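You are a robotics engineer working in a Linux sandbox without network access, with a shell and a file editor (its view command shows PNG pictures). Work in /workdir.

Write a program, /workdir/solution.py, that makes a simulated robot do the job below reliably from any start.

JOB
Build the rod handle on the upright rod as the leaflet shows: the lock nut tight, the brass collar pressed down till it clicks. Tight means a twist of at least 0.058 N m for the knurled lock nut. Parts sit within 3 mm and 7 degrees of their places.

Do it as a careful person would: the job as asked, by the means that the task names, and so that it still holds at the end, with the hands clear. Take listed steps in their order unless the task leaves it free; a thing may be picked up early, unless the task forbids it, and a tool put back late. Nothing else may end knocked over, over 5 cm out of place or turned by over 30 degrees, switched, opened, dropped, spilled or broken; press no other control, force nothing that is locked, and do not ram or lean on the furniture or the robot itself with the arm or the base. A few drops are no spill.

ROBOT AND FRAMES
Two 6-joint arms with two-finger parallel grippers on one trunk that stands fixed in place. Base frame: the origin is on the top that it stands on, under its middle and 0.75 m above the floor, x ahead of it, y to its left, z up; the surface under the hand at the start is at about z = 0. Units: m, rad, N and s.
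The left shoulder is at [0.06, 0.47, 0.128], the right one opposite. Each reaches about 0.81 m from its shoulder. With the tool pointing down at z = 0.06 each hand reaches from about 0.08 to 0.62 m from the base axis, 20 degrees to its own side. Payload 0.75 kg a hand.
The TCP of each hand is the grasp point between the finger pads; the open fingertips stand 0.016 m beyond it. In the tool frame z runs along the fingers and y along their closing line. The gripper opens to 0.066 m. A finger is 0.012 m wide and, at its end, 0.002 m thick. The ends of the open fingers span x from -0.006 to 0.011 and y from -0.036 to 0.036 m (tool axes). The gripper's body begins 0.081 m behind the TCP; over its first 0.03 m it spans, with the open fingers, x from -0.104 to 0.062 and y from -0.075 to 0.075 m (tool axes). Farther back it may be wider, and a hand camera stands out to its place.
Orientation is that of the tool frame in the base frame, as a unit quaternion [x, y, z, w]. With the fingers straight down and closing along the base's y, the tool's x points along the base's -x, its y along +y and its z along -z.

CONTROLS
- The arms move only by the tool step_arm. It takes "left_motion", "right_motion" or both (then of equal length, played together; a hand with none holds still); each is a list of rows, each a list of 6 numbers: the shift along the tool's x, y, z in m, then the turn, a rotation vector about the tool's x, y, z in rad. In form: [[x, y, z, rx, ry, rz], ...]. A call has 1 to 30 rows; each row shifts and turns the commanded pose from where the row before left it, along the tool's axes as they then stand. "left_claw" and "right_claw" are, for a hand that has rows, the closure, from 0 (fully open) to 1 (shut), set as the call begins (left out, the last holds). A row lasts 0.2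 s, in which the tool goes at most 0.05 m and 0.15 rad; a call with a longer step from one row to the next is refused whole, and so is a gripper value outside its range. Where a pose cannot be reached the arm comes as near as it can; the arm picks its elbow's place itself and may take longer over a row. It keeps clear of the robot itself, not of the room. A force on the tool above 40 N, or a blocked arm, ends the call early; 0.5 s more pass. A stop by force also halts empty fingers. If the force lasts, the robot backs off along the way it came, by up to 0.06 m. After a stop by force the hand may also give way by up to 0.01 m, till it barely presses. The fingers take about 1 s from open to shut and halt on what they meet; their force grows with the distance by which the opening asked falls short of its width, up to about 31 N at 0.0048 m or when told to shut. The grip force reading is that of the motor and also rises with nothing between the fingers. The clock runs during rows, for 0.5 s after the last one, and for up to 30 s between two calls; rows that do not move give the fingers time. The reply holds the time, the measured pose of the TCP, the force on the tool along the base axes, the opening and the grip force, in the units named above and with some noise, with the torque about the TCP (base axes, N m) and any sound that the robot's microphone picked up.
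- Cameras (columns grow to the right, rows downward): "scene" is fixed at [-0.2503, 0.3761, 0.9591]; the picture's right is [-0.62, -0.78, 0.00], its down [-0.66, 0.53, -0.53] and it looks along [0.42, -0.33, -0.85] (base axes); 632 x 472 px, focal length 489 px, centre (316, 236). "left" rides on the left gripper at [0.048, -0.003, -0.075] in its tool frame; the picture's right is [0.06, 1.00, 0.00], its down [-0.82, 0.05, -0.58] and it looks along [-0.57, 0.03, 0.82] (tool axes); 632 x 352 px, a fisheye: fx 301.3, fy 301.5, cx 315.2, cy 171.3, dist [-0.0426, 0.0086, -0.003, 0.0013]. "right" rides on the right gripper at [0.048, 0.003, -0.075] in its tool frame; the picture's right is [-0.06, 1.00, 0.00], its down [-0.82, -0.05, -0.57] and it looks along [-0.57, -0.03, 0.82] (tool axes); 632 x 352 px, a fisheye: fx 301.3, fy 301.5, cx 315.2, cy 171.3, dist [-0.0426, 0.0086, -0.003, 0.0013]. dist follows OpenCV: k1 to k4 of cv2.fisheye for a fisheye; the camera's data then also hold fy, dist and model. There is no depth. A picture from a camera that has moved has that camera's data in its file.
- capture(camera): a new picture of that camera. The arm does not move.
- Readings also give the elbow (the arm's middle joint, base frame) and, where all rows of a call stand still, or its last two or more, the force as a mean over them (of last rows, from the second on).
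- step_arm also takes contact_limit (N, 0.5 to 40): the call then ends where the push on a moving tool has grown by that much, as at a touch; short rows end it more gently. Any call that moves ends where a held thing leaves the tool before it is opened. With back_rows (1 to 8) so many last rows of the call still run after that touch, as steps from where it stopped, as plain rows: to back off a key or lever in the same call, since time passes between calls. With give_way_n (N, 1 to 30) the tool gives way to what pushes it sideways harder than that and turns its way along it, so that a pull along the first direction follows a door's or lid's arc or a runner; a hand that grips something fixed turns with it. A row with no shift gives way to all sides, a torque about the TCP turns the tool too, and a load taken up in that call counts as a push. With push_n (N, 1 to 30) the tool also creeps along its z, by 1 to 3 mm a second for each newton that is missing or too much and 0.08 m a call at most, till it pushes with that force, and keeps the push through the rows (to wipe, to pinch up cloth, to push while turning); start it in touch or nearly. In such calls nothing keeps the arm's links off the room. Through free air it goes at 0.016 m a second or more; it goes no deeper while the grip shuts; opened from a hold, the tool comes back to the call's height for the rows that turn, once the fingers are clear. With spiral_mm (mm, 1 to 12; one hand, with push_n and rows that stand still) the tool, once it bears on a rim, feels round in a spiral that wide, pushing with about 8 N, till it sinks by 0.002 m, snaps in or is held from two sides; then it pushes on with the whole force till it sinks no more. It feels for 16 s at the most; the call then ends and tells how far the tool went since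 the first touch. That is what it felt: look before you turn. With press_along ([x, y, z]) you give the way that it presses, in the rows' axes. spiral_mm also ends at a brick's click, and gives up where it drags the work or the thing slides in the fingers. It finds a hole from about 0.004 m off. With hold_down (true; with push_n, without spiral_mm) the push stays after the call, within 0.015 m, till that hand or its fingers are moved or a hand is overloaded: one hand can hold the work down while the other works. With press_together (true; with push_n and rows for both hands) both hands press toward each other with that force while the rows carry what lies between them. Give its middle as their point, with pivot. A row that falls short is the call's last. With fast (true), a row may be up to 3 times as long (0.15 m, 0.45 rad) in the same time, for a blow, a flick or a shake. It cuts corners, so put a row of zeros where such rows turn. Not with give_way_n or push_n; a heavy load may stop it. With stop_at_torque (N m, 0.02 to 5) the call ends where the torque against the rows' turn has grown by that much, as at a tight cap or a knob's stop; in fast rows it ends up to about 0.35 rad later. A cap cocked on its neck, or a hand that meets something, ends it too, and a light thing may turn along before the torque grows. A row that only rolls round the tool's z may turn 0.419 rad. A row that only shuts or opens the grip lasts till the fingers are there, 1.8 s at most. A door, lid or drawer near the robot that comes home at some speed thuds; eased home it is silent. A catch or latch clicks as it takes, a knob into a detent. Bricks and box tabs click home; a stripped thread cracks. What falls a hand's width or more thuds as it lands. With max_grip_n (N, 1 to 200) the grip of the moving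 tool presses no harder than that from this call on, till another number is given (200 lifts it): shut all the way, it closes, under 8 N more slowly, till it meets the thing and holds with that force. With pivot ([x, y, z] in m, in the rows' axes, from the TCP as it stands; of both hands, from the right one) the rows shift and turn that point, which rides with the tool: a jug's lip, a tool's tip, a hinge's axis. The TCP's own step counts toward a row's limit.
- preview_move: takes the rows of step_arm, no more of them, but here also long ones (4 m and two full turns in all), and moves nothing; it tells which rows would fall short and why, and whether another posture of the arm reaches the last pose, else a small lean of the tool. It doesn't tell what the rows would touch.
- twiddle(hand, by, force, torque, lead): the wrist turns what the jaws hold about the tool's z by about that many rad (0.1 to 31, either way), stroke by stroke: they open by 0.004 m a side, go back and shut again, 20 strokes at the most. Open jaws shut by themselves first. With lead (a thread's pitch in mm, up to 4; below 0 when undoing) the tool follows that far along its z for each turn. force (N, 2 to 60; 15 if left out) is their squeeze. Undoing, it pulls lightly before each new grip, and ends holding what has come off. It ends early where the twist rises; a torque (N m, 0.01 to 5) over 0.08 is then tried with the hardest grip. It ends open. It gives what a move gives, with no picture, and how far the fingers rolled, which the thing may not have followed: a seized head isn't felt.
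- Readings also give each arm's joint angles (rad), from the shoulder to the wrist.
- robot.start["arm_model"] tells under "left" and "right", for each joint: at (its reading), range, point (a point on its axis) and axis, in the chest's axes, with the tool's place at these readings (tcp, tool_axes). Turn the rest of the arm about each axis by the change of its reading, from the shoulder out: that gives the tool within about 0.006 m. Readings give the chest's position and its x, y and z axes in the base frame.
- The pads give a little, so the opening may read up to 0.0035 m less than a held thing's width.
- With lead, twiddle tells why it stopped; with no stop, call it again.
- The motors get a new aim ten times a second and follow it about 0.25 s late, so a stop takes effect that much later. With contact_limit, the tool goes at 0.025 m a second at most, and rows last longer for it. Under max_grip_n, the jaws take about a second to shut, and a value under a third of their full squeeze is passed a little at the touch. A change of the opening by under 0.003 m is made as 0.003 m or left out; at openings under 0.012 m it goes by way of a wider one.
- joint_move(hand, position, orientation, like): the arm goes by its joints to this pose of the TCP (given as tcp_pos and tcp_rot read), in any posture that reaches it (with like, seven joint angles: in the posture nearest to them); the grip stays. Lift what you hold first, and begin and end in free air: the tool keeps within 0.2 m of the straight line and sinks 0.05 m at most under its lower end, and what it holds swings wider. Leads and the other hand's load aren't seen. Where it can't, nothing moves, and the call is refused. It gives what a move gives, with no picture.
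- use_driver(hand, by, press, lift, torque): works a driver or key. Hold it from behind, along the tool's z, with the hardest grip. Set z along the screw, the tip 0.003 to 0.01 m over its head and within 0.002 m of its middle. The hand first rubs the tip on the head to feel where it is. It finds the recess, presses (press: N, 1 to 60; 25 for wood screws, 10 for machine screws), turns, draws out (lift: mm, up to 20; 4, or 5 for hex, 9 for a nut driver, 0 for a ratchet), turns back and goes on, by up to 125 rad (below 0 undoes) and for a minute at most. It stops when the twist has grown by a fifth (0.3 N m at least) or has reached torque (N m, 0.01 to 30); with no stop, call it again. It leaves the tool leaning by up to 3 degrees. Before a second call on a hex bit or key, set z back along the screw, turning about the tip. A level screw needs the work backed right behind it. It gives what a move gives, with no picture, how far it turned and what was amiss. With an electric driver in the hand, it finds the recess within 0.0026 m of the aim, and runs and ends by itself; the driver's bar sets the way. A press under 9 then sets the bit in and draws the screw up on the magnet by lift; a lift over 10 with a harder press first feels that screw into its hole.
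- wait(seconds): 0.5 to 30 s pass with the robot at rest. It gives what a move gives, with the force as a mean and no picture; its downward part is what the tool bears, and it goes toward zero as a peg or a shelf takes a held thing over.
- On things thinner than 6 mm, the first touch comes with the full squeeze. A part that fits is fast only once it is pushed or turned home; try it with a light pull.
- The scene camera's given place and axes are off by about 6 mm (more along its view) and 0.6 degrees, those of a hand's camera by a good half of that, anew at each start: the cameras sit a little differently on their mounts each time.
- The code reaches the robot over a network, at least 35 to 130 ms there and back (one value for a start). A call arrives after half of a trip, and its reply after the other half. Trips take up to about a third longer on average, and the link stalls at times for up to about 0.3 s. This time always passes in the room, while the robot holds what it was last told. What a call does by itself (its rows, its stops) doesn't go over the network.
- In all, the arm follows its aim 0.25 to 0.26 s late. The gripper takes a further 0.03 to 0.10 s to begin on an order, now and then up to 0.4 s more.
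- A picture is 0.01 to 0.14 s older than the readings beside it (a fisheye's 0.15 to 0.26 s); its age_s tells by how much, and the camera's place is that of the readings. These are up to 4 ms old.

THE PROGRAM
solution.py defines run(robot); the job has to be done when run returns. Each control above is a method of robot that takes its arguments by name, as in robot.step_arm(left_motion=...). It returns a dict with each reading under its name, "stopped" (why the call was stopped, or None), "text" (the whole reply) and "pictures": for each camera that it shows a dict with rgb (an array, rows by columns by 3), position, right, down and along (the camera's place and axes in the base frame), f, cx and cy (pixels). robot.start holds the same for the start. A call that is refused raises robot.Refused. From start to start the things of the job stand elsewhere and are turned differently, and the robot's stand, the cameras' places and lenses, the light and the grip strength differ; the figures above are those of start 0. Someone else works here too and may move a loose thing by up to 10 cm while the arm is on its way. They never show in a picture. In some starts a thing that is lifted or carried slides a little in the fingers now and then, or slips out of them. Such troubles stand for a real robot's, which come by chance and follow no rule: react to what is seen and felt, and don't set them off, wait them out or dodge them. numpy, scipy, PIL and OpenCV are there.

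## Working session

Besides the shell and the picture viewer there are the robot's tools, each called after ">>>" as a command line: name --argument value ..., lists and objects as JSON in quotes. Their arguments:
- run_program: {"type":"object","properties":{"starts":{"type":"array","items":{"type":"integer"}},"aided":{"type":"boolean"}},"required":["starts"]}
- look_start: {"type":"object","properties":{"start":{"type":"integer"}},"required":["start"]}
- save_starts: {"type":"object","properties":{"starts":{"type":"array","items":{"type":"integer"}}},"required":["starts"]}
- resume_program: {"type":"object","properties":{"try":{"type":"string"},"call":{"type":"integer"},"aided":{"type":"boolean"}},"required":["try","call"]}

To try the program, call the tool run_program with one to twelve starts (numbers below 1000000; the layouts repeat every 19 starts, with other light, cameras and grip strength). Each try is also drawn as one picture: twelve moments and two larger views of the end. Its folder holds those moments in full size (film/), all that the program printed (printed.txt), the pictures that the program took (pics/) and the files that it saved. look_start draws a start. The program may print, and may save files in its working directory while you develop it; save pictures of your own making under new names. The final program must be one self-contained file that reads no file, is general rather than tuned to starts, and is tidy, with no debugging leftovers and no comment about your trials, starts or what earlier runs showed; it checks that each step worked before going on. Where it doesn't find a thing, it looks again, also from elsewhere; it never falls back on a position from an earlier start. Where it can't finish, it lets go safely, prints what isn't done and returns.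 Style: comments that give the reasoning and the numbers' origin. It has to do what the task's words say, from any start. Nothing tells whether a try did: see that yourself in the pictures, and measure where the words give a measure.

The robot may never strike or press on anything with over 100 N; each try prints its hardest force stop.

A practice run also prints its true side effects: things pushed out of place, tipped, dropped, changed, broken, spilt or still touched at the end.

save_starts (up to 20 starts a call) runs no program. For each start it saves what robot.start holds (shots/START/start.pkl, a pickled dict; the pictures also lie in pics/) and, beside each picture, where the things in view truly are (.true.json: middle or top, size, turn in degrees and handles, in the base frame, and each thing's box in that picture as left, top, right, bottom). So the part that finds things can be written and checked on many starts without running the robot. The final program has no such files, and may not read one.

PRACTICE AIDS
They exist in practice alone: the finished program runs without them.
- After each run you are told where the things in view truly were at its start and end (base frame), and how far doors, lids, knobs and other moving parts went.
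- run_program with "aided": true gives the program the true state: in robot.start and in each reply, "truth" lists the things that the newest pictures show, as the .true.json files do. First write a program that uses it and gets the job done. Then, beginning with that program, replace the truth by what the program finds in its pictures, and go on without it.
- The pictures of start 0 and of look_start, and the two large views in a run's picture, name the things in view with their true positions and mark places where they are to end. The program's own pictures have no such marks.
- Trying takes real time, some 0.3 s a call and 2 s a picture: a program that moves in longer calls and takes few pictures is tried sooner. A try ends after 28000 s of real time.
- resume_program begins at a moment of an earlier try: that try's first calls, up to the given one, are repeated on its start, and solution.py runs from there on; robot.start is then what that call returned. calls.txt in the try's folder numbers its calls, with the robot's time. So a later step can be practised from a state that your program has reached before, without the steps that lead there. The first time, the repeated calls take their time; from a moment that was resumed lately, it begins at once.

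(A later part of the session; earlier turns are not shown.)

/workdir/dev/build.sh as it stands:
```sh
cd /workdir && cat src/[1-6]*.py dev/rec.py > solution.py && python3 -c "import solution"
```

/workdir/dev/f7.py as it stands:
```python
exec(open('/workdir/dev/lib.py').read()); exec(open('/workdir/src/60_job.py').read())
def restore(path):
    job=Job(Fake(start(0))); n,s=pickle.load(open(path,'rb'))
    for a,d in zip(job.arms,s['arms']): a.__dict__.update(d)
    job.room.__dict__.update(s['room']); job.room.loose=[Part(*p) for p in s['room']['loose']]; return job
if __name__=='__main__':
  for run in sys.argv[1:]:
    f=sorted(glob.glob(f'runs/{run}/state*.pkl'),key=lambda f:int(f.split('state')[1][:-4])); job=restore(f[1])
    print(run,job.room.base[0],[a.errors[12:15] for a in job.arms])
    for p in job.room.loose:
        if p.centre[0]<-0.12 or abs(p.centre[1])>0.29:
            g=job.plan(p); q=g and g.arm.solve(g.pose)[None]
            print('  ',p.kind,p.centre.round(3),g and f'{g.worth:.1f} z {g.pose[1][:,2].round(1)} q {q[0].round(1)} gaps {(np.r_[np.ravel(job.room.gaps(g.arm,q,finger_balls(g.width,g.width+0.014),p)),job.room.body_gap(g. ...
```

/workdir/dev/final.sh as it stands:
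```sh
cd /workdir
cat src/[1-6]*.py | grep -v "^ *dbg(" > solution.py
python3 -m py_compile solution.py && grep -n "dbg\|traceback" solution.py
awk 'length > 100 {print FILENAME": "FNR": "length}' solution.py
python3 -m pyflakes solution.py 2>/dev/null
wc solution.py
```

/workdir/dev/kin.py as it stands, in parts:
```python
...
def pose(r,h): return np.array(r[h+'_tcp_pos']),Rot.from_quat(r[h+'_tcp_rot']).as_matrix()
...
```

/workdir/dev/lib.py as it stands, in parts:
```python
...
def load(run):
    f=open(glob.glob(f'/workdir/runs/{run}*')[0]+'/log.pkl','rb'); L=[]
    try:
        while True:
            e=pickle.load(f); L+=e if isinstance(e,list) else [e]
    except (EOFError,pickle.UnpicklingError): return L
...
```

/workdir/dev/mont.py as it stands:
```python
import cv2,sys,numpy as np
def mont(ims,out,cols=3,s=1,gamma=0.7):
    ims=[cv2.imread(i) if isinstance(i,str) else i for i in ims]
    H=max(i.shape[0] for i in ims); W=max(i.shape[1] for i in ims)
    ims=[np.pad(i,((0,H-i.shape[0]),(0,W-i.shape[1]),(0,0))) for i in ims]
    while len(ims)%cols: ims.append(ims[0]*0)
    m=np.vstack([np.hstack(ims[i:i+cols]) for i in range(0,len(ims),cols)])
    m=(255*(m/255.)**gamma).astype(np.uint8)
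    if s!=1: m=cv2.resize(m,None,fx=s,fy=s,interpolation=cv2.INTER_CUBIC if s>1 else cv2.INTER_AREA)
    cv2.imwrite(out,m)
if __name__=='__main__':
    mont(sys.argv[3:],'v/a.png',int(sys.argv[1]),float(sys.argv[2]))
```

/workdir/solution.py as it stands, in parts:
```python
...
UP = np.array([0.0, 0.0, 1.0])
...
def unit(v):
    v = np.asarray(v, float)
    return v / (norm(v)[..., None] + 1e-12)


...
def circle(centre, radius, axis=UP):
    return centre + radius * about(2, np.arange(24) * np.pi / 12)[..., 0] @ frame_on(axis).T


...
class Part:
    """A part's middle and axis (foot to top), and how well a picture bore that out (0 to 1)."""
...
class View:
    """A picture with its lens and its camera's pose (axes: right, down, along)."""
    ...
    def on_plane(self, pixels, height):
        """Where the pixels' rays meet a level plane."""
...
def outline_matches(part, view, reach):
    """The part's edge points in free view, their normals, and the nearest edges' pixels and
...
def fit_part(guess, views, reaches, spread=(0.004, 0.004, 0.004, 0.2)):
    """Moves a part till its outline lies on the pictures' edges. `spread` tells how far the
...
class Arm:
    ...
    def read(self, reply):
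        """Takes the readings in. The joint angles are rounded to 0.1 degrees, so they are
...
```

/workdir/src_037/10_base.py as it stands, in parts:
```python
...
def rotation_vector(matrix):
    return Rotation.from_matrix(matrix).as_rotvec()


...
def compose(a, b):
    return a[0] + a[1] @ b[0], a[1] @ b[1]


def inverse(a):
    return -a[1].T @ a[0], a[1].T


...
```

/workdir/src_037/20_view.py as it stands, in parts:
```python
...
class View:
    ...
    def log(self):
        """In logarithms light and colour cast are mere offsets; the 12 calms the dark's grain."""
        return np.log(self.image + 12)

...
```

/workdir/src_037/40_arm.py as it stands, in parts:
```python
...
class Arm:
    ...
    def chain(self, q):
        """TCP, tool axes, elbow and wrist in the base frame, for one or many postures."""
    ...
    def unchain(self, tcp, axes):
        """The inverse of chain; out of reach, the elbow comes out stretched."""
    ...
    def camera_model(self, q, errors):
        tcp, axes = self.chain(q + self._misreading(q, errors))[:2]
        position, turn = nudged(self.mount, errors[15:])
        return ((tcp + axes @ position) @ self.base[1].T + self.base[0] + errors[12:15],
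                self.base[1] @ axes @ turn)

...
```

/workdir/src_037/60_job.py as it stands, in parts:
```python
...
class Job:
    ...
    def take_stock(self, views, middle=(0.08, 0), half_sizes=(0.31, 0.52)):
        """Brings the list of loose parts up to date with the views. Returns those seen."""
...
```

View /workdir/runs/038_start135/film.png

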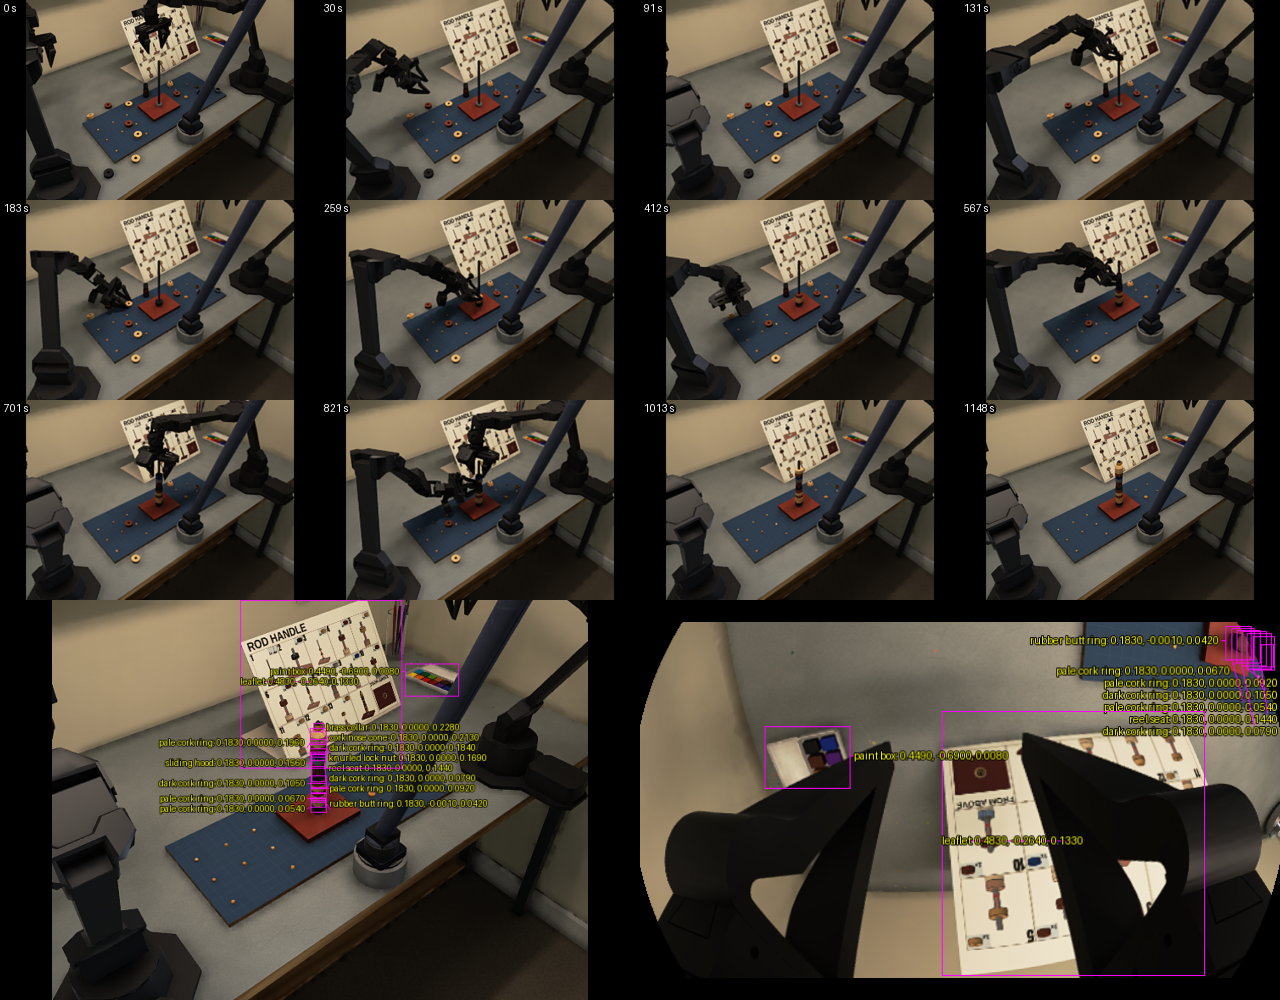

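```bash
cd /workdir && python3 - <<'EOF'
import json,glob,os
for n in (131,135):
    print(n)
    for f in sorted(glob.glob(f'runs/038_start{n}/pics/*t.json')):
        p=json.load(open(f))['position']; k=os.path.basename(f)[:-5]
        if p[2]<0.2 and 60<int(k[:3])<(480 if n==131 else 380): print(' ',k,[round(x,2) for x in p],end=';')
    print()
EOF
```

```text
131
  074_left [0.16, 0.17, 0.17];  078_left [0.19, 0.1, 0.17];  081_left [0.16, 0.1, 0.15];  085_left [0.16, 0.1, 0.13];  092_left [0.16, 0.1, 0.15];  119_left [0.22, 0.0, 0.18];  123_left [0.28, 0.1, 0.17];  126_left [0.3, 0.02, 0.18];  130_left [0.29, 0.05, 0.15];  134_left [0.29, 0.04, 0.13];  142_left [0.3, 0.04, 0.15];  172_left [0.22, 0.0, 0.19];  175_left [0.17, 0.23, 0.17];  179_left [0.22, 0.16, 0.17];  182_left [0.18, 0.15, 0.15];  185_left [0.18, 0.15, 0.13];  192_left [0.18, 0.15, 0.15];  217_left [0.21, 0.15, 0.18];  220_left [0.25, 0.08, 0.18];  224_left [0.21, 0.09, 0.15];  228_left [0.21, 0.09, 0.13];  236_left [0.21, 0.09, 0.15];  262_left [0.1, 0.25, 0.17];  265_left [0.15, 0.22, 0.16];  269_left [0.11, 0.24, 0.15];  272_left [0.11, 0.23, 0.12];  277_left [0.11, 0.23, 0.14];  308_left [0.28, 0.3, 0.17];  311_left [0.33, 0.23, 0.16];  314_left [0.29, 0.23, 0.14];  319_left [0.29, 0.23, 0.12];  327_left [0.3, 0.23, 0.14];  365_right [0.28, -0.23, 0.18];  369_right [0.29, -0.23, 0.15];  375_right [0.29, -0.23, 0.18];  402_right [0.15, -0.28, 0.18];  405_right [0.15, -0.28, 0.18];  409_right [0.1, -0.27, 0.16];  413_right [0.15, -0.28, 0.18];  416_right [0.15, -0.28, 0.18];  429_right [0.17, -0.31, 0.18];  432_right [0.11, -0.31, 0.16];  435_right [0.11, -0.31, 0.13];  440_right [0.11, -0.31, 0.16];  477_right [0.22, -0.35, 0.18];
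135
  080_left [0.07, 0.27, 0.16];  084_left [0.03, 0.3, 0.14];  088_left [0.03, 0.3, 0.12];  095_left [0.03, 0.3, 0.14];  145_left [0.22, 0.1, 0.17];  148_left [0.28, 0.16, 0.16];  152_left [0.34, 0.09, 0.17];  155_left [0.3, 0.1, 0.15];  158_left [0.3, 0.11, 0.13];  167_left [0.3, 0.11, 0.15];  189_left [0.22, 0.1, 0.19];  192_left [0.13, 0.22, 0.17];  196_left [0.18, 0.16, 0.17];  199_left [0.13, 0.16, 0.15];  202_left [0.14, 0.16, 0.13];  210_left [0.14, 0.16, 0.15];  238_left [0.34, 0.22, 0.16];  241_left [0.4, 0.16, 0.16];  245_left [0.36, 0.17, 0.14];  249_left [0.36, 0.17, 0.12];  256_left [0.36, 0.17, 0.14];  318_left [-0.02, 0.26, 0.15];  321_left [0.09, 0.22, 0.16];  325_left [0.02, 0.21, 0.14];  329_left [0.32, 0.31, 0.17];  332_left [0.38, 0.24, 0.16];  336_left [0.33, 0.23, 0.15];  341_left [0.32, 0.31, 0.17];  344_left [0.38, 0.24, 0.16];  348_left [0.33, 0.25, 0.15];  352_left [0.32, 0.25, 0.13];  359_left [0.32, 0.25, 0.15];
```

```bash
cd /workdir && A=runs/038_start131/pics B=runs/038_start135/pics && python3 dev/mont.py 3 0.8 $A/405_right.png $A/409_right.png $A/413_right.png $B/318_left.png $B/321_left.png $B/325_left.png $B/329_left.png $B/336_left.png $B/341_left.png
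```

```text
(no output)
```

View /workdir/v/a.png

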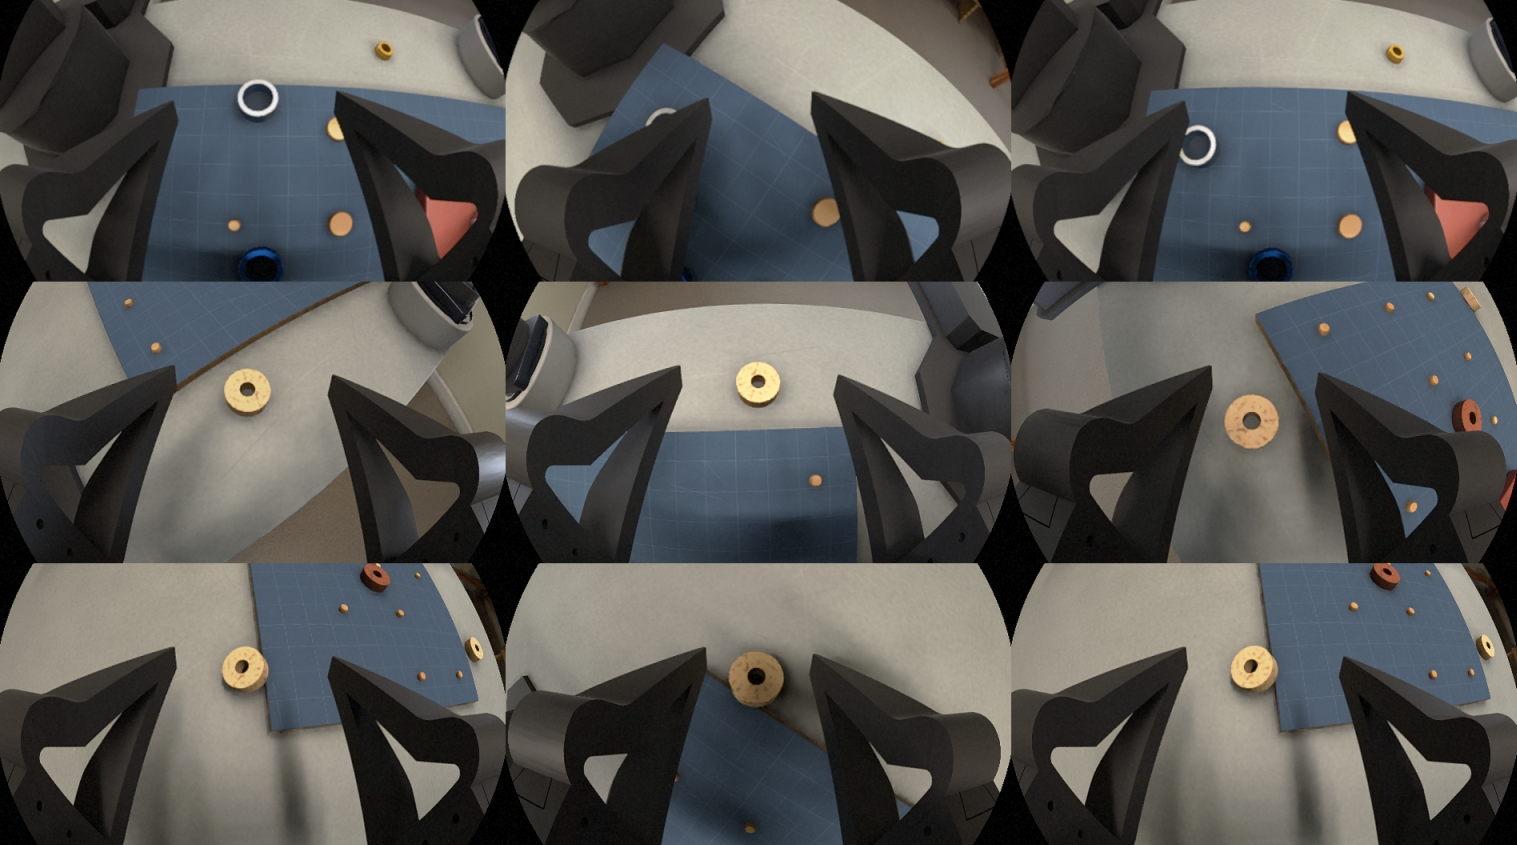

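```bash
cd /workdir && cmp solution.py keep_037.py && cat > dev/t6.py <<'EOF'
exec(open('/workdir/dev/lib.py').read())
from PIL import Image
for k,px,z,axis in (('325',((1251-506)/0.8,(421-282)/0.8),0.0127,UP),('336',((756-506)/0.8,(678-563)/0.8),0.018,unit([0.42,0,0.9])),('348',None,0.018,unit([0.42,0,0.9]))):
    p=json.load(open(f'runs/038_start135/pics/{k}_left.json')); p['rgb']=np.array(Image.open(f'runs/038_start135/pics/{k}_left.png').convert('RGB'))
    if px is None: continue
    v=View(p,(np.array(p['position'])-[0.183,0,0],np.c_[p['right'],p['down'],p['along']]))
    c=v.on_plane(np.array([px]),z)[0]-axis*0.00635
    f=fit_part(Part('pale',c,axis),[v],(12,8,5,3,2,2),(0.01,0.01,0.02,0.3))
    m=outline_matches(f,v,2)
    print(k,'free fit',round(f.score,2),(f.centre*1e3).round(1),'edge strengths',np.percentile(m[3],[10,25,50,75,90]).round(3),len(m[3]))
    x,y=map(int,px)
    print('  ring',v.image[y,x+22].round(),'table',v.image[y-45,x].round(),v.image[y,x-45].round(),v.image[y,x+45].round())
    for d in (0,0.002,0.004):
        print('  off',d,[round(fit_part(Part('pale',g,f.axis),[v],(8,5,3,2),(0.002,0.002,0.0003,0.003)).score,2) for g in circle(f.centre,d)[::4]])
EOF
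python3 dev/t6.py
```

```text
Traceback (most recent call last):
  File "/workdir/dev/t6.py", line 10, in <module>
    print(k,'free fit',round(f.score,2),(f.centre*1e3).round(1),'edge strengths',np.percentile(m[3],[10,25,50,75,90]).round(3),len(m[3]))
                                                                                 ~~~~~~~~~~~~~^^^^^^^^^^^^^^^^^^^^^^^
    return _quantile_unchecked(
        a, q, axis, out, overwrite_input, method, keepdims, weights)
    return _ureduce(a,
                    func=_quantile_ureduce_func,
    ...<5 lines>...
                    overwrite_input=overwrite_input,
                    method=method)
    r = func(a, **kwargs)
    result = _quantile(arr,
                       quantiles=q,
    ...<2 lines>...
                       out=out,
                       weights=wgt)
    slices_having_nans = np.isnan(arr[-1, ...])
                                  ~~~^^^^^^^^^
IndexError: index -1 is out of bounds for axis 0 with size 0
```

```bash
cd /workdir && sed -i 's/(1251-506)/(1251-1011)/' dev/t6.py && python3 dev/t6.py
```

```text
325 free fit 0.77 [-153.3  229.7    1.2] edge strengths [0.318 0.352 0.404 0.558 0.909] 111
  ring [173. 116.  70.] table [95. 92. 82.] [70. 68. 62.] [70. 65. 59.]
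  off 0 [np.float64(0.78), np.float64(0.78), np.float64(0.78), np.float64(0.78), np.float64(0.78), np.float64(0.78)]
  off 0.002 [np.float64(0.78), np.float64(0.78), np.float64(0.77), np.float64(0.77), np.float64(0.77), np.float64(0.78)]
  off 0.004 [np.float64(0.78), np.float64(0.78), np.float64(0.78), np.float64(0.77), np.float64(0.77), np.float64(0.77)]
336 free fit 0.8 [132.2 247.2   9.5] edge strengths [0.116 0.188 0.368 0.592 0.691] 131
  ring [96. 68. 38.] table [103.  98.  87.] [34. 26. 18.] [30. 28. 23.]
  off 0 [np.float64(0.8), np.float64(0.8), np.float64(0.8), np.float64(0.8), np.float64(0.8), np.float64(0.8)]
  off 0.002 [np.float64(0.79), np.float64(0.79), np.float64(0.8), np.float64(0.8), np.float64(0.8), np.float64(0.8)]
  off 0.004 [np.float64(0.8), np.float64(0.79), np.float64(0.8), np.float64(0.8), np.float64(0.79), np.float64(0.79)]
```

```bash
cd /workdir && cat dev/rp.py; echo ------; cat dev/rp2.py
```

```text
import os; os.environ['OMP_NUM_THREADS']='1'; os.environ['OPENBLAS_NUM_THREADS']='1'
exec(open('dev/lib.py').read())
cv2.setNumThreads(1)
from multiprocessing import Pool
def first(run,count):
    f=open(f'runs/{run}/log.pkl','rb'); L=[]
    try:
        while len(L)<count:
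            e=pickle.load(f)
            if e['call']=='view': L.append(e)
    except Exception: pass
    return L
S0=start(0)
def replay(a):
    run,count,seed=a
    L=first(run,count)
    if len(L)<18 or L[0]['n']>14: return None
    rng=np.random.default_rng(seed)
    base=L[0]['base']
    if seed: base=(base[0]+rng.normal(size=3)*[0.008,0.008,0],base[1])
    arms={n:Arm(Fake(S0),n,base) for n in ('left','right')}
    out={'left':[],'right':[]}
    for e in L:
        arm=arms[e['arm']]; arm.joints=e['joints']; arm.opening=e['opening']; arm.held=e['held'] and Part(*e['held'])
        arm.snap=lambda: e['picture']
        globals()['locate_on_hand']=lambda *a: e['coh']
        before=arm.camera_model(arm.joints,arm.errors)
        v=arm.look(e['top'])
        out[e['arm']].append((v.matches,e['matches'],norm(v.pose[0]-before[0])*1e3,norm(v.pose[0]-e['pose'][0])*1e3,e['joints'],v.pose))
    res=[]
    for n,o in out.items():
        r=[norm(arms[n].camera_model(x[4],arms[n].errors)[0]-x[5][0])*1e3 for x in o]
        res.append((run,n,seed,[x[0] for x in o[:3]],[x[1] for x in o[:3]],sum(x[0] for x in o)/sum(x[1] for x in o),np.mean([x[2] for x in o[2:]]),max(r),o[0][3]))
    return res
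if __name__=='__main__':
    runs={}
    for p in sorted(glob.glob('runs/0[23]*/log.pkl')): runs.setdefault(p.split('start')[1],[]).append(p.split('/')[1])
    pick=[]
    for k,v in runs.items():
        for r in v[::-1]:
            L=first(r,1)
            if L and L[0]['n']<14: pick.append(r); break
    seeds=[int(x) for x in sys.argv[1:]] or [0]
    with Pool(os.cpu_count()) as P: R=[x for r in P.map(replay,[(r,18,s and s*1000+i) for s in seeds for i,r in enumerate(pick)],1) if r for x in r]
    for r in sorted(R,key=lambda r:-r[6])[:10]: print(*r[:5],np.round(r[5:],2))
    print(len(R),np.mean([r[5:] for r in R],0), 'worst resid',sorted(np.round([r[7] for r in R],1))[-8:])
------
__name__='x'
exec(open('dev/rp.py').read())
__name__='__main__'
def replay2(run):
    f=open(f'runs/{run}/log.pkl','rb'); arms=None; out=[]; origin=None
    while True:
        try: e=pickle.load(f)
        except Exception: break
        if e['call']=='view':
            if arms is None:
                if e['n']>14: return []
                arms={n:Arm(Fake(S0),n,e['base']) for n in ('left','right')}
            arm=arms[e['arm']]; arm.joints=e['joints']; arm.opening=e['opening']; arm.held=e['held'] and Part(*e['held'])
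            arm.snap=lambda: e['picture']
            globals()['locate_on_hand']=lambda *a: e['coh']
            v=arm.look(e['top']); last=e
            for t in e['truth'] or []:
                if t['name']=='rod stand': origin=np.array(t['centre'])*[1,1,0]
        if e['call']=='fit' and norm(e['part'][1][:2])<0.05 and origin is not None:
            p=Part(*e['part']); q=p.moved(compose(v.pose,inverse(last['pose'])))
            T=[np.array(t['centre'])-origin for t in last['truth'] if NAMES.get(t['name'])==p.kind]
            if not T: continue
            c=min(T,key=lambda c:norm(c-p.centre))
            v.free[v.silhouette(q.rims(),6)]=0
            pts,found,nr=bench_edges(v,2,last['top'])
            out.append([*(p.centre-c)*1e3,*(q.centre-c)*1e3,norm(p.centre[:2])*1e3,(pts[:,2]>0.19).sum(),sorted(set(ORDER)).index(p.kind)])
    return out
runs=[p.split('/')[1] for p in sorted(glob.glob('runs/032*/log.pkl')+glob.glob('runs/035*/log.pkl')+glob.glob('runs/026_start[45][14]/log.pkl'))]
with Pool(2) as P: R=P.map(replay2,runs,1)
for r,o in zip(runs,R):
    if o:
        o=np.array(o); o=o[norm(o[:,:3])<15]; print(r,len(o),'old',np.sqrt((o[:,:3]**2).mean(0)).round(2),norm(o[:,:2]).max().round(1),'new',np.sqrt((o[:,3:6]**2).mean(0)).round(2),norm(o[:,3:5]).max().round(1))
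o=np.vstack([o for o in R if o])
for k,kind in enumerate(sorted(set(ORDER))):
    print(kind,[np.percentile(o[(o[:,8]==k)&(o[:,6]>a)&(o[:,6]<b),7],[10,50,90]) for a,b in ((32,50),(18,32))])
```

```bash
cd /workdir && diff -r src src_037 && sh dev/build.sh && cat dev/rec.py | head -90
```

```text
# ---- development only ----
import pickle, time, traceback, zlib
np.set_printoptions(suppress=True, linewidth=200, precision=4)
class _Log:
    f = open('log.pkl', 'wb')
    def append(s, e): pickle.dump(e, s.f); s.f.flush()
LOG = _Log()
T0 = time.time()
class Rec:
    def __init__(s, robot):
        s._r = robot; s.start = robot.start; s.Refused = robot.Refused; s.truth = robot.start.get('truth'); s.n = 0; s.t = 0
    def __getattr__(s, name):
        def call(**kw):
            r = getattr(s._r, name)(**kw); s.n += 1; s.t = r.get('time', s.t)
            if name == 'capture' and r.get('truth'): s.truth = r['truth']
            LOG.append(dict(call=name, kw=kw, n=s.n, r={k: v for k, v in r.items() if k != 'pictures'}))
            ex = [l for l in r['text'].split('\n') if not l.startswith(('left_', 'right_', 'time', 'chest', 'right joints', 'left joints', 'taken'))]
            if ex: dbg('   >>', name, ex)
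            return r
        return call
DBG = open('debug.txt', 'w')
REC = None
def dbg(*a):
    print(f'[{REC.n} {REC.t:.0f}s {time.time()-T0:.0f}r]', *a, file=DBG, flush=True)
_look = Arm.look
_snap = Arm.snap
def snap(self):
    self._pic = _snap(self); self._before = self.camera_model(self.joints, self.errors); return self._pic
Arm.snap = snap
def look(self, bare_from):
    v = _look(self, bare_from); picture, before = self._pic, self._before
    v.n = REC.n
    LOG.append(dict(call='view', n=REC.n, arm=self.name, picture=picture, pose=v.pose, before=before, free=np.packbits(v.free), truth=REC.truth, held=self.held and (self.held.kind, self.held.centre, self.held.axis),
                    hand=self.hand(), joints=self.joints, opening=self.opening, top=bare_from, base=self.base, coh=self.camera_on_hand, matches=v.matches))
    dbg('   look', self.name, 'matches', v.matches, 'corr', ((v.pose[0] - before[0]) * 1e3).round(1), np.degrees(rotation_vector(v.pose[1] @ before[1].T)).round(2))
    return v
Arm.look = look
_run = run
def run(robot):
    global REC
    REC = Rec(robot)
    _run(REC)
    import resource; dbg('END cpu', time.process_time(), 'rss', resource.getrusage(0).ru_maxrss / 1e3)
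NAMES = {s.name: k for k, s in SHAPES.items()}
ORIGIN = {}
def truths(kind=None):
    out = []
    for t in REC.truth or []:
        if t['name'] in ('rod stand', 'rod work board'):
            c = np.array(t['centre'])
            if t['name'] in ORIGIN and norm(ORIGIN[t['name']] - c) > 0: dbg('   MOVED', t['name'], c, t['yaw'], t['tilt'])
            ORIGIN[t['name']] = c
    for t in REC.truth or []:
        if t['name'] in NAMES and kind in (None, NAMES[t['name']]) and 'rod stand' in ORIGIN:
            out.append((NAMES[t['name']], np.array(t['centre']) - ORIGIN['rod stand'] * [1, 1, 0], t))
    return out
def versus(tag, p):
    T = truths(p.kind); s = ''
    if T:
        k, c, t = min(T, key=lambda x: norm(x[1] - p.centre)); s = f"err {((p.centre - c) * 1e3).round(1)} true tilt {t['tilt']} yaw {t['yaw']}"
    dbg('  ', tag, p.kind, (p.centre * 1e3).round(1), 'tilt %.1f score %.2f' % (np.degrees(angle_between(p.axis, UP)), p.score), s)
def wrap(cls, name, after):
    f = getattr(cls, name)
    def g(self, *a, **k):
        r = f(self, *a, **k); after(self, r, *a, **k); return r
    setattr(cls, name, g)
wrap(Job, 'single_out', lambda j, r, kind: versus('SINGLED', r))
def _after_measure(j, r, arm):
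    versus('measure moved %.1f lean %.0f op %.1f' % (r * 1e3, np.degrees(np.arctan2(arm.held.axis[0], -arm.held.axis[2])), arm.opening * 1e3), arm.carried())
    LOG.append(dict(call='fit', n=REC.n, part=(arm.held.kind, arm.carried().centre, arm.carried().axis)))
wrap(Job, 'measure', _after_measure)
wrap(Job, 'plan', lambda j, g, p: dbg('   plan', p.kind, p.centre, g and (g.arm.name, round(g.worth, 1), g.pose[1][:, 2].round(2), g.arm.solve(g.pose).round(1))))
wrap(Job, 'take_stock', lambda j, r, *a: dbg('   stock', [(p.kind, round(float(p.score), 2)) for p in r], len(j.room.loose)))
wrap(Arm, 'settle', lambda a, r, pose, point, *x: dbg('   settle', 'OFF' * int(r > 0.0025), (norm(a.jacobian(a.joints)[:3] @ a.strain) * 1e3).round(1), ((a.hand()[0] + a.hand()[1] @ point - pose[0] - pose[1] @ point) * 1e3).round(1)))
wrap(Arm, 'follow', lambda a, r, *x, **k: a.held and norm(a.carried().foot[:2]) < 0.01 and dbg('      foot', (a.carried().foot * 1e3).round(1), a.reply[a.name + '_ft_force']))
wrap(Job, 'find_on_rod', lambda j, r, arm, kind, foot, **k: (LOG.append(dict(call='onrod', n=REC.n, kind=kind, foot=foot)), dbg('STACK', kind, r and (round((r.foot[2] - foot) * 1e3, 1), round(r.score, 2)), [(k, c * 1e3, t['tilt'], t['foot_top_z']) for k, c, t in sorted(truths(), key=lambda x: x[1][2]) if norm(c[:2]) < 0.02][-1:])))
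def _state(job):
    P = lambda p: p and (p.kind, p.centre, p.axis, p.score)
    return dict(arms=[{k: (P(v) if k == 'held' else v) for k, v in a.__dict__.items() if k not in ('robot', 'reply')} for a in job.arms],
                room={k: ([P(p) for p in v] if k == 'loose' else v) for k, v in job.room.__dict__.items()}, out=[a.name for a in job.out])
STEP = [0]
def _after_step(job, r, *a):
    STEP[0] += 1; dbg('CHECKPOINT', STEP[0], a[1:]); pickle.dump((STEP[0], _state(job)), open(f'state{REC.n}.pkl', 'wb'))
wrap(Job, 'persist', _after_step)
def resume(path, only=None):
    """Skips to the step after a checkpoint."""
    global steps_of
    _steps = steps_of
    def steps_of(job):
```

>>> run_program --starts '[135]' --aided true

```text
start 135: the program ran to its end; ended at 1058 s after 801 calls; force stops 0; side effects: none; picture: runs/039_start135/film.png
truly, at the start (base frame, m): rubber butt ring middle [0.039, 0.327, 0.006], turned 87.0 degrees; pale cork ring middle [0.109, 0.16, 0.016], turned -84.0 degrees; pale cork ring middle [0.316, 0.246, 0.012], turned 43.0 degrees; dark cork ring middle [0.201, -0.116, 0.016], turned 32.0 degrees; pale cork ring middle [0.275, 0.089, 0.016], turned -50.0 degrees; dark cork ring middle [0.179, 0.154, 0.016], turned -23.0 degrees; reel seat middle [0.281, -0.006, 0.043], turned 151.0 degrees; sliding hood middle [0.103, -0.275, 0.017], turned -11.0 degrees; dark cork ring middle [0.334, 0.156, 0.006], turned -47.0 degrees; pale cork ring middle [0.031, 0.226, 0.006], turned 161.0 degrees; cork nose cone middle [0.274, -0.14, 0.02], turned 144.0 degrees; knurled lock nut middle [0.141, -0.202, 0.016], turned 14.0 degrees; brass collar middle [0.186, -0.226, 0.015], turned -95.0 degrees; rod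 stand middle [0.183, 0.0, 0.125], turned -90.0 degrees; rod work board middle [0.183, 0.0, 0.008], turned -90.0 degrees; leaflet middle [0.483, -0.264, 0.133], turned -85.0 degrees
truly, at the end (base frame, m): rubber butt ring middle [0.184, -0.001, 0.042], turned -103.0 degrees; pale cork ring middle [0.184, -0.001, 0.067], turned -34.0 degrees; pale cork ring middle [0.184, -0.001, 0.197], turned -89.0 degrees; dark cork ring middle [0.184, -0.001, 0.08], turned -34.0 degrees; pale cork ring middle [0.184, -0.001, 0.054], turned -22.0 degrees; dark cork ring middle [0.184, -0.001, 0.184], turned 40.0 degrees; reel seat middle [0.184, -0.001, 0.145], turned 163.0 degrees; sliding hood middle [0.184, 0.0, 0.156], turned -93.0 degrees; dark cork ring middle [0.184, -0.001, 0.105], turned -22.0 degrees; pale cork ring middle [0.184, -0.001, 0.092], turned -3.0 degrees; cork nose cone middle [0.183, -0.001, 0.213], turned 132.0 degrees; knurled lock nut middle [0.184, -0.001, 0.169], turned -53.0 degrees; brass collar middle [0.184, -0.001, 0.228], turned -173.0 degrees; leaflet middle [0.483, -0.264, 0.133], turned -85.0 degrees; paint box middle [0.449, -0.69, 0.008], turned -175.0 degrees
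The handle is built.
```

```bash
cd /workdir && sh dev/final.sh && cmp solution.py keep_037.py && echo restored; grep -v "foot\|settle\|on rod\|measure" runs/039_start135/debug.txt | awk -F'[[ ]' '$2>=225 && $2<=345' | cut -c1-170
```

```text
 1763 11362 90288 solution.py
restored
[225 305s 530r]    look right matches 162 corr [0.2 0.1 0.3] [ 0.03 -0.01 -0.02]
[233 312s 546r]    look right matches 159 corr [0.2 0.2 0.2] [ 0.04 -0.01 -0.  ]
[239 323s 570r]    look right matches 268 corr [-0.1 -0.   0. ] [ 0.03 -0.03  0.08]
[239 323s 570r] STACK dark (np.float64(0.1), np.float64(0.63)) [('dark', array([ 0.,  0., 80.]), 0, [0.073, 0.086])]
[239 323s 570r] CHECKPOINT 6 ('dark', np.float64(0.0734))
[239 323s 571r]    plan pale [0.133  0.246  0.0115] ('left', np.float64(-3.9), array([ 0.28,  0.36, -0.89]), array([ 1. ,  0.3,  2. , -0.5,  1. , -1.4]))
[239 323s 571r]    plan pale [-0.1526  0.2252  0.0068] ('left', np.float64(-2.2), array([ 0.46,  0.54, -0.71]), array([ 1.9,  0.4,  2. , -0.3,  1.5, -0.3]))
[244 337s 584r]    look left matches 40 corr [-0.3 -3.2 -1. ] [-0.26  0.14 -0.39]
[247 345s 593r]    look left matches 30 corr [-0.  -0.1 -0.2] [-0.04  0.01 -0.07]
[247 345s 595r]    stock [('pale', 1.56)] 9
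[247 345s 595r]    SINGLED pale [-152.3  226.4    6.8] tilt 0.0 score 1.56 err [-0.3  0.4  0.8] true tilt 0 yaw 161.0
[247 345s 595r]    plan pale [-0.1523  0.2264  0.0068] ('left', np.float64(-2.1), array([ 0.37,  0.6 , -0.71]), array([ 1.8,  0.4,  2. , -0.2,  1.5, -0.2]))
[250 352s 601r]    look left matches 44 corr [ 0.9 -1.6 -0.5] [-0.2   0.08 -0.1 ]
[254 356s 606r]    look left matches 13 corr [ 0.3 -0.5  0.1] [-0.02 -0.01 -0.04]
[264 366s 620r]    look left matches 40 corr [ 1.  -0.9 -0.5] [-0.12  0.12 -0.05]
[268 376s 636r]    look left matches 203 corr [1.2 0.8 0.5] [0.05 0.14 0.05]
[271 379s 642r]    look left matches 181 corr [0.  0.6 0.6] [ 0.04  0.04 -0.  ]
[288 393s 681r]    look left matches 168 corr [-0.1  0.4  0.9] [ 0.02  0.04 -0.03]
[294 405s 724r]    look left matches 279 corr [-0.4  0.4 -0.1] [0.2  0.16 0.03]
[294 405s 724r]    MOVED rod stand [ 0.183 -0.001  0.125] -90.0 0
[294 405s 724r] STACK pale (np.float64(-0.5), np.float64(0.69)) [('pale', array([ 0.,  0., 92.]), 0, [0.086, 0.099])]
[294 405s 724r] CHECKPOINT 7 ('pale', np.float64(0.08610000000000001))
[294 405s 724r]    plan dark [-0.004   0.1539  0.0164] ('left', np.float64(-2.0), array([-0.32, -0.63, -0.71]), array([0.8, 0.1, 2.4, 1.3, 0.8, 0.8]))
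[294 405s 724r]    plan dark [0.1515 0.1559 0.0058] ('left', np.float64(-1.2), array([-0.54, -0.46, -0.71]), array([0.5, 0.6, 1.7, 0.8, 1.3, 0.8]))
[297 408s 729r]    look left matches 58 corr [ 0.5  0.  -0.7] [ 0.08 -0.11  0.05]
[300 413s 735r]    look left matches 16 corr [ 0.1 -0.5 -0.6] [-0.08 -0.06  0.03]
[300 413s 736r]    stock [('dark', 1.47)] 8
[300 413s 736r]    SINGLED dark [152.6 156.6   6.7] tilt 0.0 score 1.47 err [ 1.6 -0.4  0.7] true tilt 0 yaw -47.0
[300 413s 736r]    plan dark [0.1526 0.1566 0.0067] ('left', np.float64(-0.9), array([-0.49, -0.51, -0.71]), array([0.5, 0.5, 1.8, 0.8, 1.2, 0.8]))
[303 418s 743r]    look left matches 59 corr [ 0.4 -0.6 -0.6] [-0.07 -0.11  0.04]
[307 421s 748r]    look left matches 18 corr [ 0.3 -0.7 -0.7] [-0.06 -0.07  0.05]
[317 431s 762r]    look left matches 57 corr [ 0.5 -0.3 -0.6] [-0.05 -0.08  0.01]
[320 435s 768r]    look left matches 200 corr [1.1 0.8 0.3] [0.07 0.14 0.06]
[323 437s 773r]    look left matches 174 corr [-0.   0.7  0.7] [ 0.03  0.04 -0.02]
[335 448s 806r]    look left matches 172 corr [-0.1  0.6  0.9] [ 0.02  0.02 -0.01]
[341 460s 838r]    look left matches 279 corr [-0.5  0.5 -0.1] [0.15 0.14 0.02]
[341 460s 838r] STACK dark (np.float64(-0.9), np.float64(0.76)) [('dark', array([  0.,   0., 105.]), 0, [0.099, 0.111])]
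[341 460s 838r] CHECKPOINT 8 ('dark', np.float64(0.09880000000000001))
[341 460s 838r]    plan seat [ 0.0983 -0.0059  0.0428] ('left', np.float64(-0.9), array([-0.44, -0.56, -0.71]), array([0.9, 0.6, 1.5, 0.9, 1.1, 1.2]))
[344 463s 843r]    look left matches 212 corr [-0.3 -0.7 -0.7] [ 0.07  0.15 -0.05]
```

```bash
cd /workdir && cat > dev/t7.py <<'EOF'
__name__='x'
exec(open('/workdir/dev/f7.py').read())
from PIL import Image
def dbg(*a): pass
f=open('runs/039_start135/log.pkl','rb')
while True:
    e=pickle.load(f)
    if e['call']=='view' and e['arm']=='left': break
def campose(p): return (np.array(p['position']),Rotation.from_matrix(np.c_[p['right'],p['down'],p['along']]).as_matrix())
job=restore('runs/039_start135/state239.pkl'); arm=job.arms[0]
mount=compose(inverse(arm.chain(e['joints'])[:2]),campose(e['picture']))
def look(k,op):
    p=json.load(open(f'runs/038_start135/pics/{k}_left.json')); p['rgb']=np.array(Image.open(f'runs/038_start135/pics/{k}_left.png').convert('RGB'))
    arm.joints=arm.unchain(*compose(campose(p),inverse(mount))); arm.opening=op; arm.snap=lambda: p
    b=arm.camera_model(arm.joints,arm.errors); v=arm.look(job.room.top)
    print(k,'matches',v.matches,((v.pose[0]-b[0])*1e3).round(1),np.degrees(rotation_vector(v.pose[1]@b[1].T)).round(2),arm.joints.round(1)); return v
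for ks,c,k in (((318,321),(-0.152,0.226,0),325),((329,332),(0.133,0.246,0),336),((341,344),(0.133,0.246,0),348)):
    found=job.take_stock([look(x,0.066) for x in ks],np.array(c),(0.05,0.05))
    for p in found: print('  ',p.kind,(p.centre*1e3).round(1),p.axis.round(2),round(p.score,2))
    v=look(k,0.044); s=fit_part(found[0],[v],(8,5,3,2),(0.002,0.002,0.0003,0.003))
    print('   fit',(s.centre*1e3).round(1),round(s.score,2))
EOF
python3 dev/t7.py; sed -n '316,350p' runs/038_start135/calls.txt | tr '\n' ';'
```

```text
318 matches 37 [-0.3 -2.6 -1. ] [-0.2   0.15 -0.37] [ 2.5 -0.1  2.6 -0.9  1.2 -0.8]
321 matches 31 [-0.5 -0.  -0.1] [-0.03  0.06 -0.08] [1.  0.1 2.3 0.7 1.4 0.6]
   pale [-152.1  226.6    7.3] [0. 0. 1.] 1.56
325 matches 48 [ 0.3 -1.  -0.6] [-0.15  0.14 -0.09] [ 1.8  0.3  1.9 -0.2  1.6 -0.2]
   fit [-152.6  226.5    7.2] 0.41
329 matches 57 [ 0.1  0.5 -0.7] [ 0.17 -0.09  0.  ] [0.1 0.  2.3 1.  1.1 0.9]
332 matches 25 [ 0.3 -0.3 -0.7] [ 0.   -0.07  0.03] [0.5 0.7 1.3 0.4 1.9 0.4]
   pale [134.5 247.1  11.7] [ 0.35 -0.    0.94] 1.35
336 matches 3 [ 0.1 -0.1 -0.1] [-0.   -0.01  0.01] [ 1.   0.2  2.  -0.5  1.2 -1.5]
   fit [131.5 246.4  11.7] 0.78
341 matches 57 [ 0.1  0.4 -0.7] [ 0.18 -0.09  0.02] [0.1 0.  2.3 1.1 1.1 0.8]
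344 matches 24 [ 0.2 -0.2 -0.5] [ 0.01 -0.05  0.02] [0.5 0.7 1.3 0.4 2.  0.4]
   pale [134.7 247.   11.6] [0.36 0.02 0.93] 1.33
348 matches 15 [ 0.1 -0.2 -0.2] [-0.01 -0.01  0.01] [ 0.9 -0.   2.3 -0.5  0.7 -1.8]
   fit [132.  246.5  11.7] 0.77
316 419.7 s step_arm;317 421.8 s step_arm;318 423.8 s step_arm;319 424.9 s wait;320 425.2 s capture;321 431.9 s step_arm;322 433.3 s step_arm;323 434.5 s wait;324 434.6 s capture;325 435.7 s step_arm;326 436.8 s wait;327 436.9 s capture;328 438.4 s step_arm;329 439.4 s step_arm;330 440.2 s step_arm;331 441.0 s step_arm;332 441.8 s step_arm;333 442.6 s step_arm;334 443.5 s step_arm;335 444.3 s step_arm;336 445.1 s step_arm;337 446.3 s wait;338 446.4 s capture;339 450.5 s step_arm;340 452.8 s step_arm;341 454.4 s step_arm;342 456.7 s step_arm;343 457.9 s wait;344 458.0 s capture;345 462.7 s step_arm;346 467.1 s step_arm;347 468.2 s wait;348 468.3 s capture;349 471.7 s step_arm;350 472.8 s wait;
```

```bash
cd /workdir && cmp solution.py keep_037.py && echo same && grep -c "dbg\|pickle\|open(\|truth" solution.py
```

```text
same
0
```

>>> run_program --starts '[137,138,139]' --aided false

```text
start 137: the program ran to its end; ended at 1002 s after 843 calls; force stops 0; side effects: none; picture: runs/040_start137/film.png
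truly, at the start (base frame, m): rubber butt ring middle [0.098, 0.135, 0.016], turned -134.0 degrees; pale cork ring middle [0.076, 0.033, 0.016], turned -172.0 degrees; pale cork ring middle [0.223, 0.139, 0.016], turned 20.0 degrees; dark cork ring middle [0.163, 0.095, 0.016], turned -90.0 degrees; pale cork ring middle [0.308, 0.165, 0.014], turned -119.0 degrees; dark cork ring middle [0.019, 0.133, 0.006], turned 2.0 degrees; reel seat middle [0.289, -0.178, 0.043], turned 136.0 degrees; sliding hood middle [0.179, -0.367, 0.017], turned -34.0 degrees; dark cork ring middle [0.258, 0.063, 0.016], turned 6.0 degrees; pale cork ring middle [0.205, 0.029, 0.016], turned -171.0 degrees; cork nose cone middle [0.234, -0.206, 0.02], turned 8.0 degrees; knurled lock nut middle [0.14, -0.245, 0.016], turned -115.0 degrees; brass collar middle [0.148, 0.014, 0.015], turned 71.0 degrees; rod stand middle [0.183, -0.1, 0.125], turned -90.0 degrees; leaflet middle [0.43, -0.349, 0.133], turned -89.0 degrees; rod work board middle [0.183, -0.1, 0.008], turned -90.0 degrees
truly, at the end (base frame, m): rubber butt ring middle [0.183, -0.1, 0.042], turned -117.0 degrees; pale cork ring middle [0.183, -0.1, 0.092], turned -115.0 degrees; pale cork ring middle [0.183, -0.1, 0.067], turned 53.0 degrees; dark cork ring middle [0.183, -0.1, 0.105], turned -28.0 degrees; pale cork ring middle [0.183, -0.1, 0.197], turned 120.0 degrees; dark cork ring middle [0.183, -0.1, 0.184], turned 31.0 degrees; reel seat middle [0.183, -0.1, 0.145], turned 176.0 degrees; sliding hood middle [0.183, -0.099, 0.156], turned -142.0 degrees; dark cork ring middle [0.183, -0.1, 0.08], turned 39.0 degrees; pale cork ring middle [0.183, -0.1, 0.054], turned -126.0 degrees; cork nose cone middle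 [0.183, -0.1, 0.213], turned 4.0 degrees; knurled lock nut middle [0.183, -0.1, 0.169], turned 160.0 degrees; brass collar middle [0.183, -0.1, 0.228], turned 119.0 degrees; leaflet middle [0.43, -0.349, 0.133], turned -89.0 degrees
The handle is built.

start 138: the program ran to its end; ended at 1098 s after 864 calls; force stops 0; side effects: none; picture: runs/040_start138/film.png
truly, at the start (base frame, m): rubber butt ring middle [0.189, 0.22, 0.016], turned -126.0 degrees; pale cork ring middle [0.119, 0.092, 0.016], turned -108.0 degrees; pale cork ring middle [0.342, 0.103, 0.006], turned -121.0 degrees; dark cork ring middle [0.087, 0.276, 0.006], turned -19.0 degrees; pale cork ring middle [0.31, 0.254, 0.006], turned -153.0 degrees; dark cork ring middle [0.034, 0.167, 0.006], turned -135.0 degrees; reel seat middle [0.297, -0.194, 0.043], turned 83.0 degrees; dark cork ring middle [0.247, 0.078, 0.016], turned -12.0 degrees; pale cork ring middle [0.144, 0.15, 0.016], turned -17.0 degrees; cork nose cone middle [0.225, -0.151, 0.02], turned 162.0 degrees; knurled lock nut middle [0.168, -0.238, 0.016], turned 150.0 degrees; brass collar middle [0.1, -0.323, 0.015], turned -133.0 degrees; rod stand middle [0.183, -0.05, 0.125], turned -90.0 degrees; rod work board middle [0.183, -0.05, 0.008], turned -90.0 degrees; leaflet middle [0.511, -0.306, 0.133], turned -97.0 degrees
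truly, at the end (base frame, m): rubber butt ring middle [0.183, -0.05, 0.042], turned -46.0 degrees; pale cork ring middle [0.183, -0.05, 0.092], turned -32.0 degrees; pale cork ring middle [0.183, -0.05, 0.196], turned -111.0 degrees; dark cork ring middle [0.183, -0.05, 0.105], turned 46.0 degrees; pale cork ring middle [0.182, -0.05, 0.054], turned -105.0 degrees; dark cork ring middle [0.183, -0.05, 0.184], turned 108.0 degrees; reel seat middle [0.182, -0.05, 0.144], turned 66.0 degrees; sliding hood middle [0.182, -0.05, 0.156], turned -114.0 degrees; dark cork ring middle [0.183, -0.05, 0.08], turned 33.0 degrees; pale cork ring middle [0.183, -0.05, 0.067], turned 69.0 degrees; cork nose cone middle [0.183, -0.05, 0.213], turned 109.0 degrees; knurled lock nut middle [0.182, -0.05, 0.169], turned 143.0 degrees; brass collar middle [0.183, -0.05, 0.228], turned 104.0 degrees; leaflet middle [0.511, -0.306, 0.133], turned -97.0 degrees; paint box middle [0.449, -0.74, 0.008], turned -175.0 degrees
Trying again: the pale cork ring is no longer where it was
The handle is built.

start 139: the program ran to its end; ended at 1040 s after 763 calls; force stops 0; side effects: none; picture: runs/040_start139/film.png
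truly, at the start (base frame, m): rubber butt ring middle [0.109, 0.178, 0.016], turned -52.0 degrees; pale cork ring middle [0.021, 0.174, 0.006], turned 57.0 degrees; pale cork ring middle [0.253, 0.264, 0.016], turned 38.0 degrees; dark cork ring middle [0.093, 0.278, 0.016], turned -60.0 degrees; pale cork ring middle [0.31, 0.082, 0.013], turned 30.0 degrees; dark cork ring middle [0.021, 0.24, 0.006], turned -147.0 degrees; reel seat middle [0.321, 0.017, 0.033], turned 113.0 degrees; sliding hood middle [0.177, -0.174, 0.017], turned 76.0 degrees; dark cork ring middle [0.264, 0.185, 0.016], turned 59.0 degrees; pale cork ring middle [0.026, 0.319, 0.006], turned 157.0 degrees; cork nose cone middle [0.312, -0.235, 0.016], turned 148.0 degrees; knurled lock nut middle [0.189, -0.268, 0.016], turned 52.0 degrees; leaflet middle [0.503, -0.24, 0.133], turned -79.0 degrees; paint box middle [0.449, -0.69, 0.008], turned -175.0 degrees; art brush middle [0.644, -0.682, 0.126], turned 108.0 degrees; tall glass middle [0.651, -0.701, 0.075], turned 90.0 degrees
truly, at the end (base frame, m): rubber butt ring middle [0.183, 0.0, 0.042], turned -29.0 degrees; pale cork ring middle [0.183, 0.001, 0.092], turned -75.0 degrees; pale cork ring middle [0.183, 0.001, 0.054], turned 105.0 degrees; dark cork ring middle [0.183, 0.001, 0.184], turned 123.0 degrees; pale cork ring middle [0.183, 0.001, 0.196], turned -84.0 degrees; dark cork ring middle [0.183, 0.001, 0.105], turned 33.0 degrees; reel seat middle [0.183, 0.001, 0.144], turned 113.0 degrees; sliding hood middle [0.183, 0.001, 0.156], turned -4.0 degrees; dark cork ring middle [0.183, 0.001, 0.08], turned 114.0 degrees; pale cork ring middle [0.183, 0.001, 0.067], turned -3.0 degrees; cork nose cone middle [0.183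, 0.001, 0.213], turned -98.0 degrees; knurled lock nut middle [0.183, 0.001, 0.169], turned -77.0 degrees; brass collar middle [0.183, 0.001, 0.228], turned -36.0 degrees; leaflet middle [0.503, -0.24, 0.133], turned -79.0 degrees; paint box middle [0.449, -0.69, 0.008], turned -175.0 degrees
The handle is built.
```

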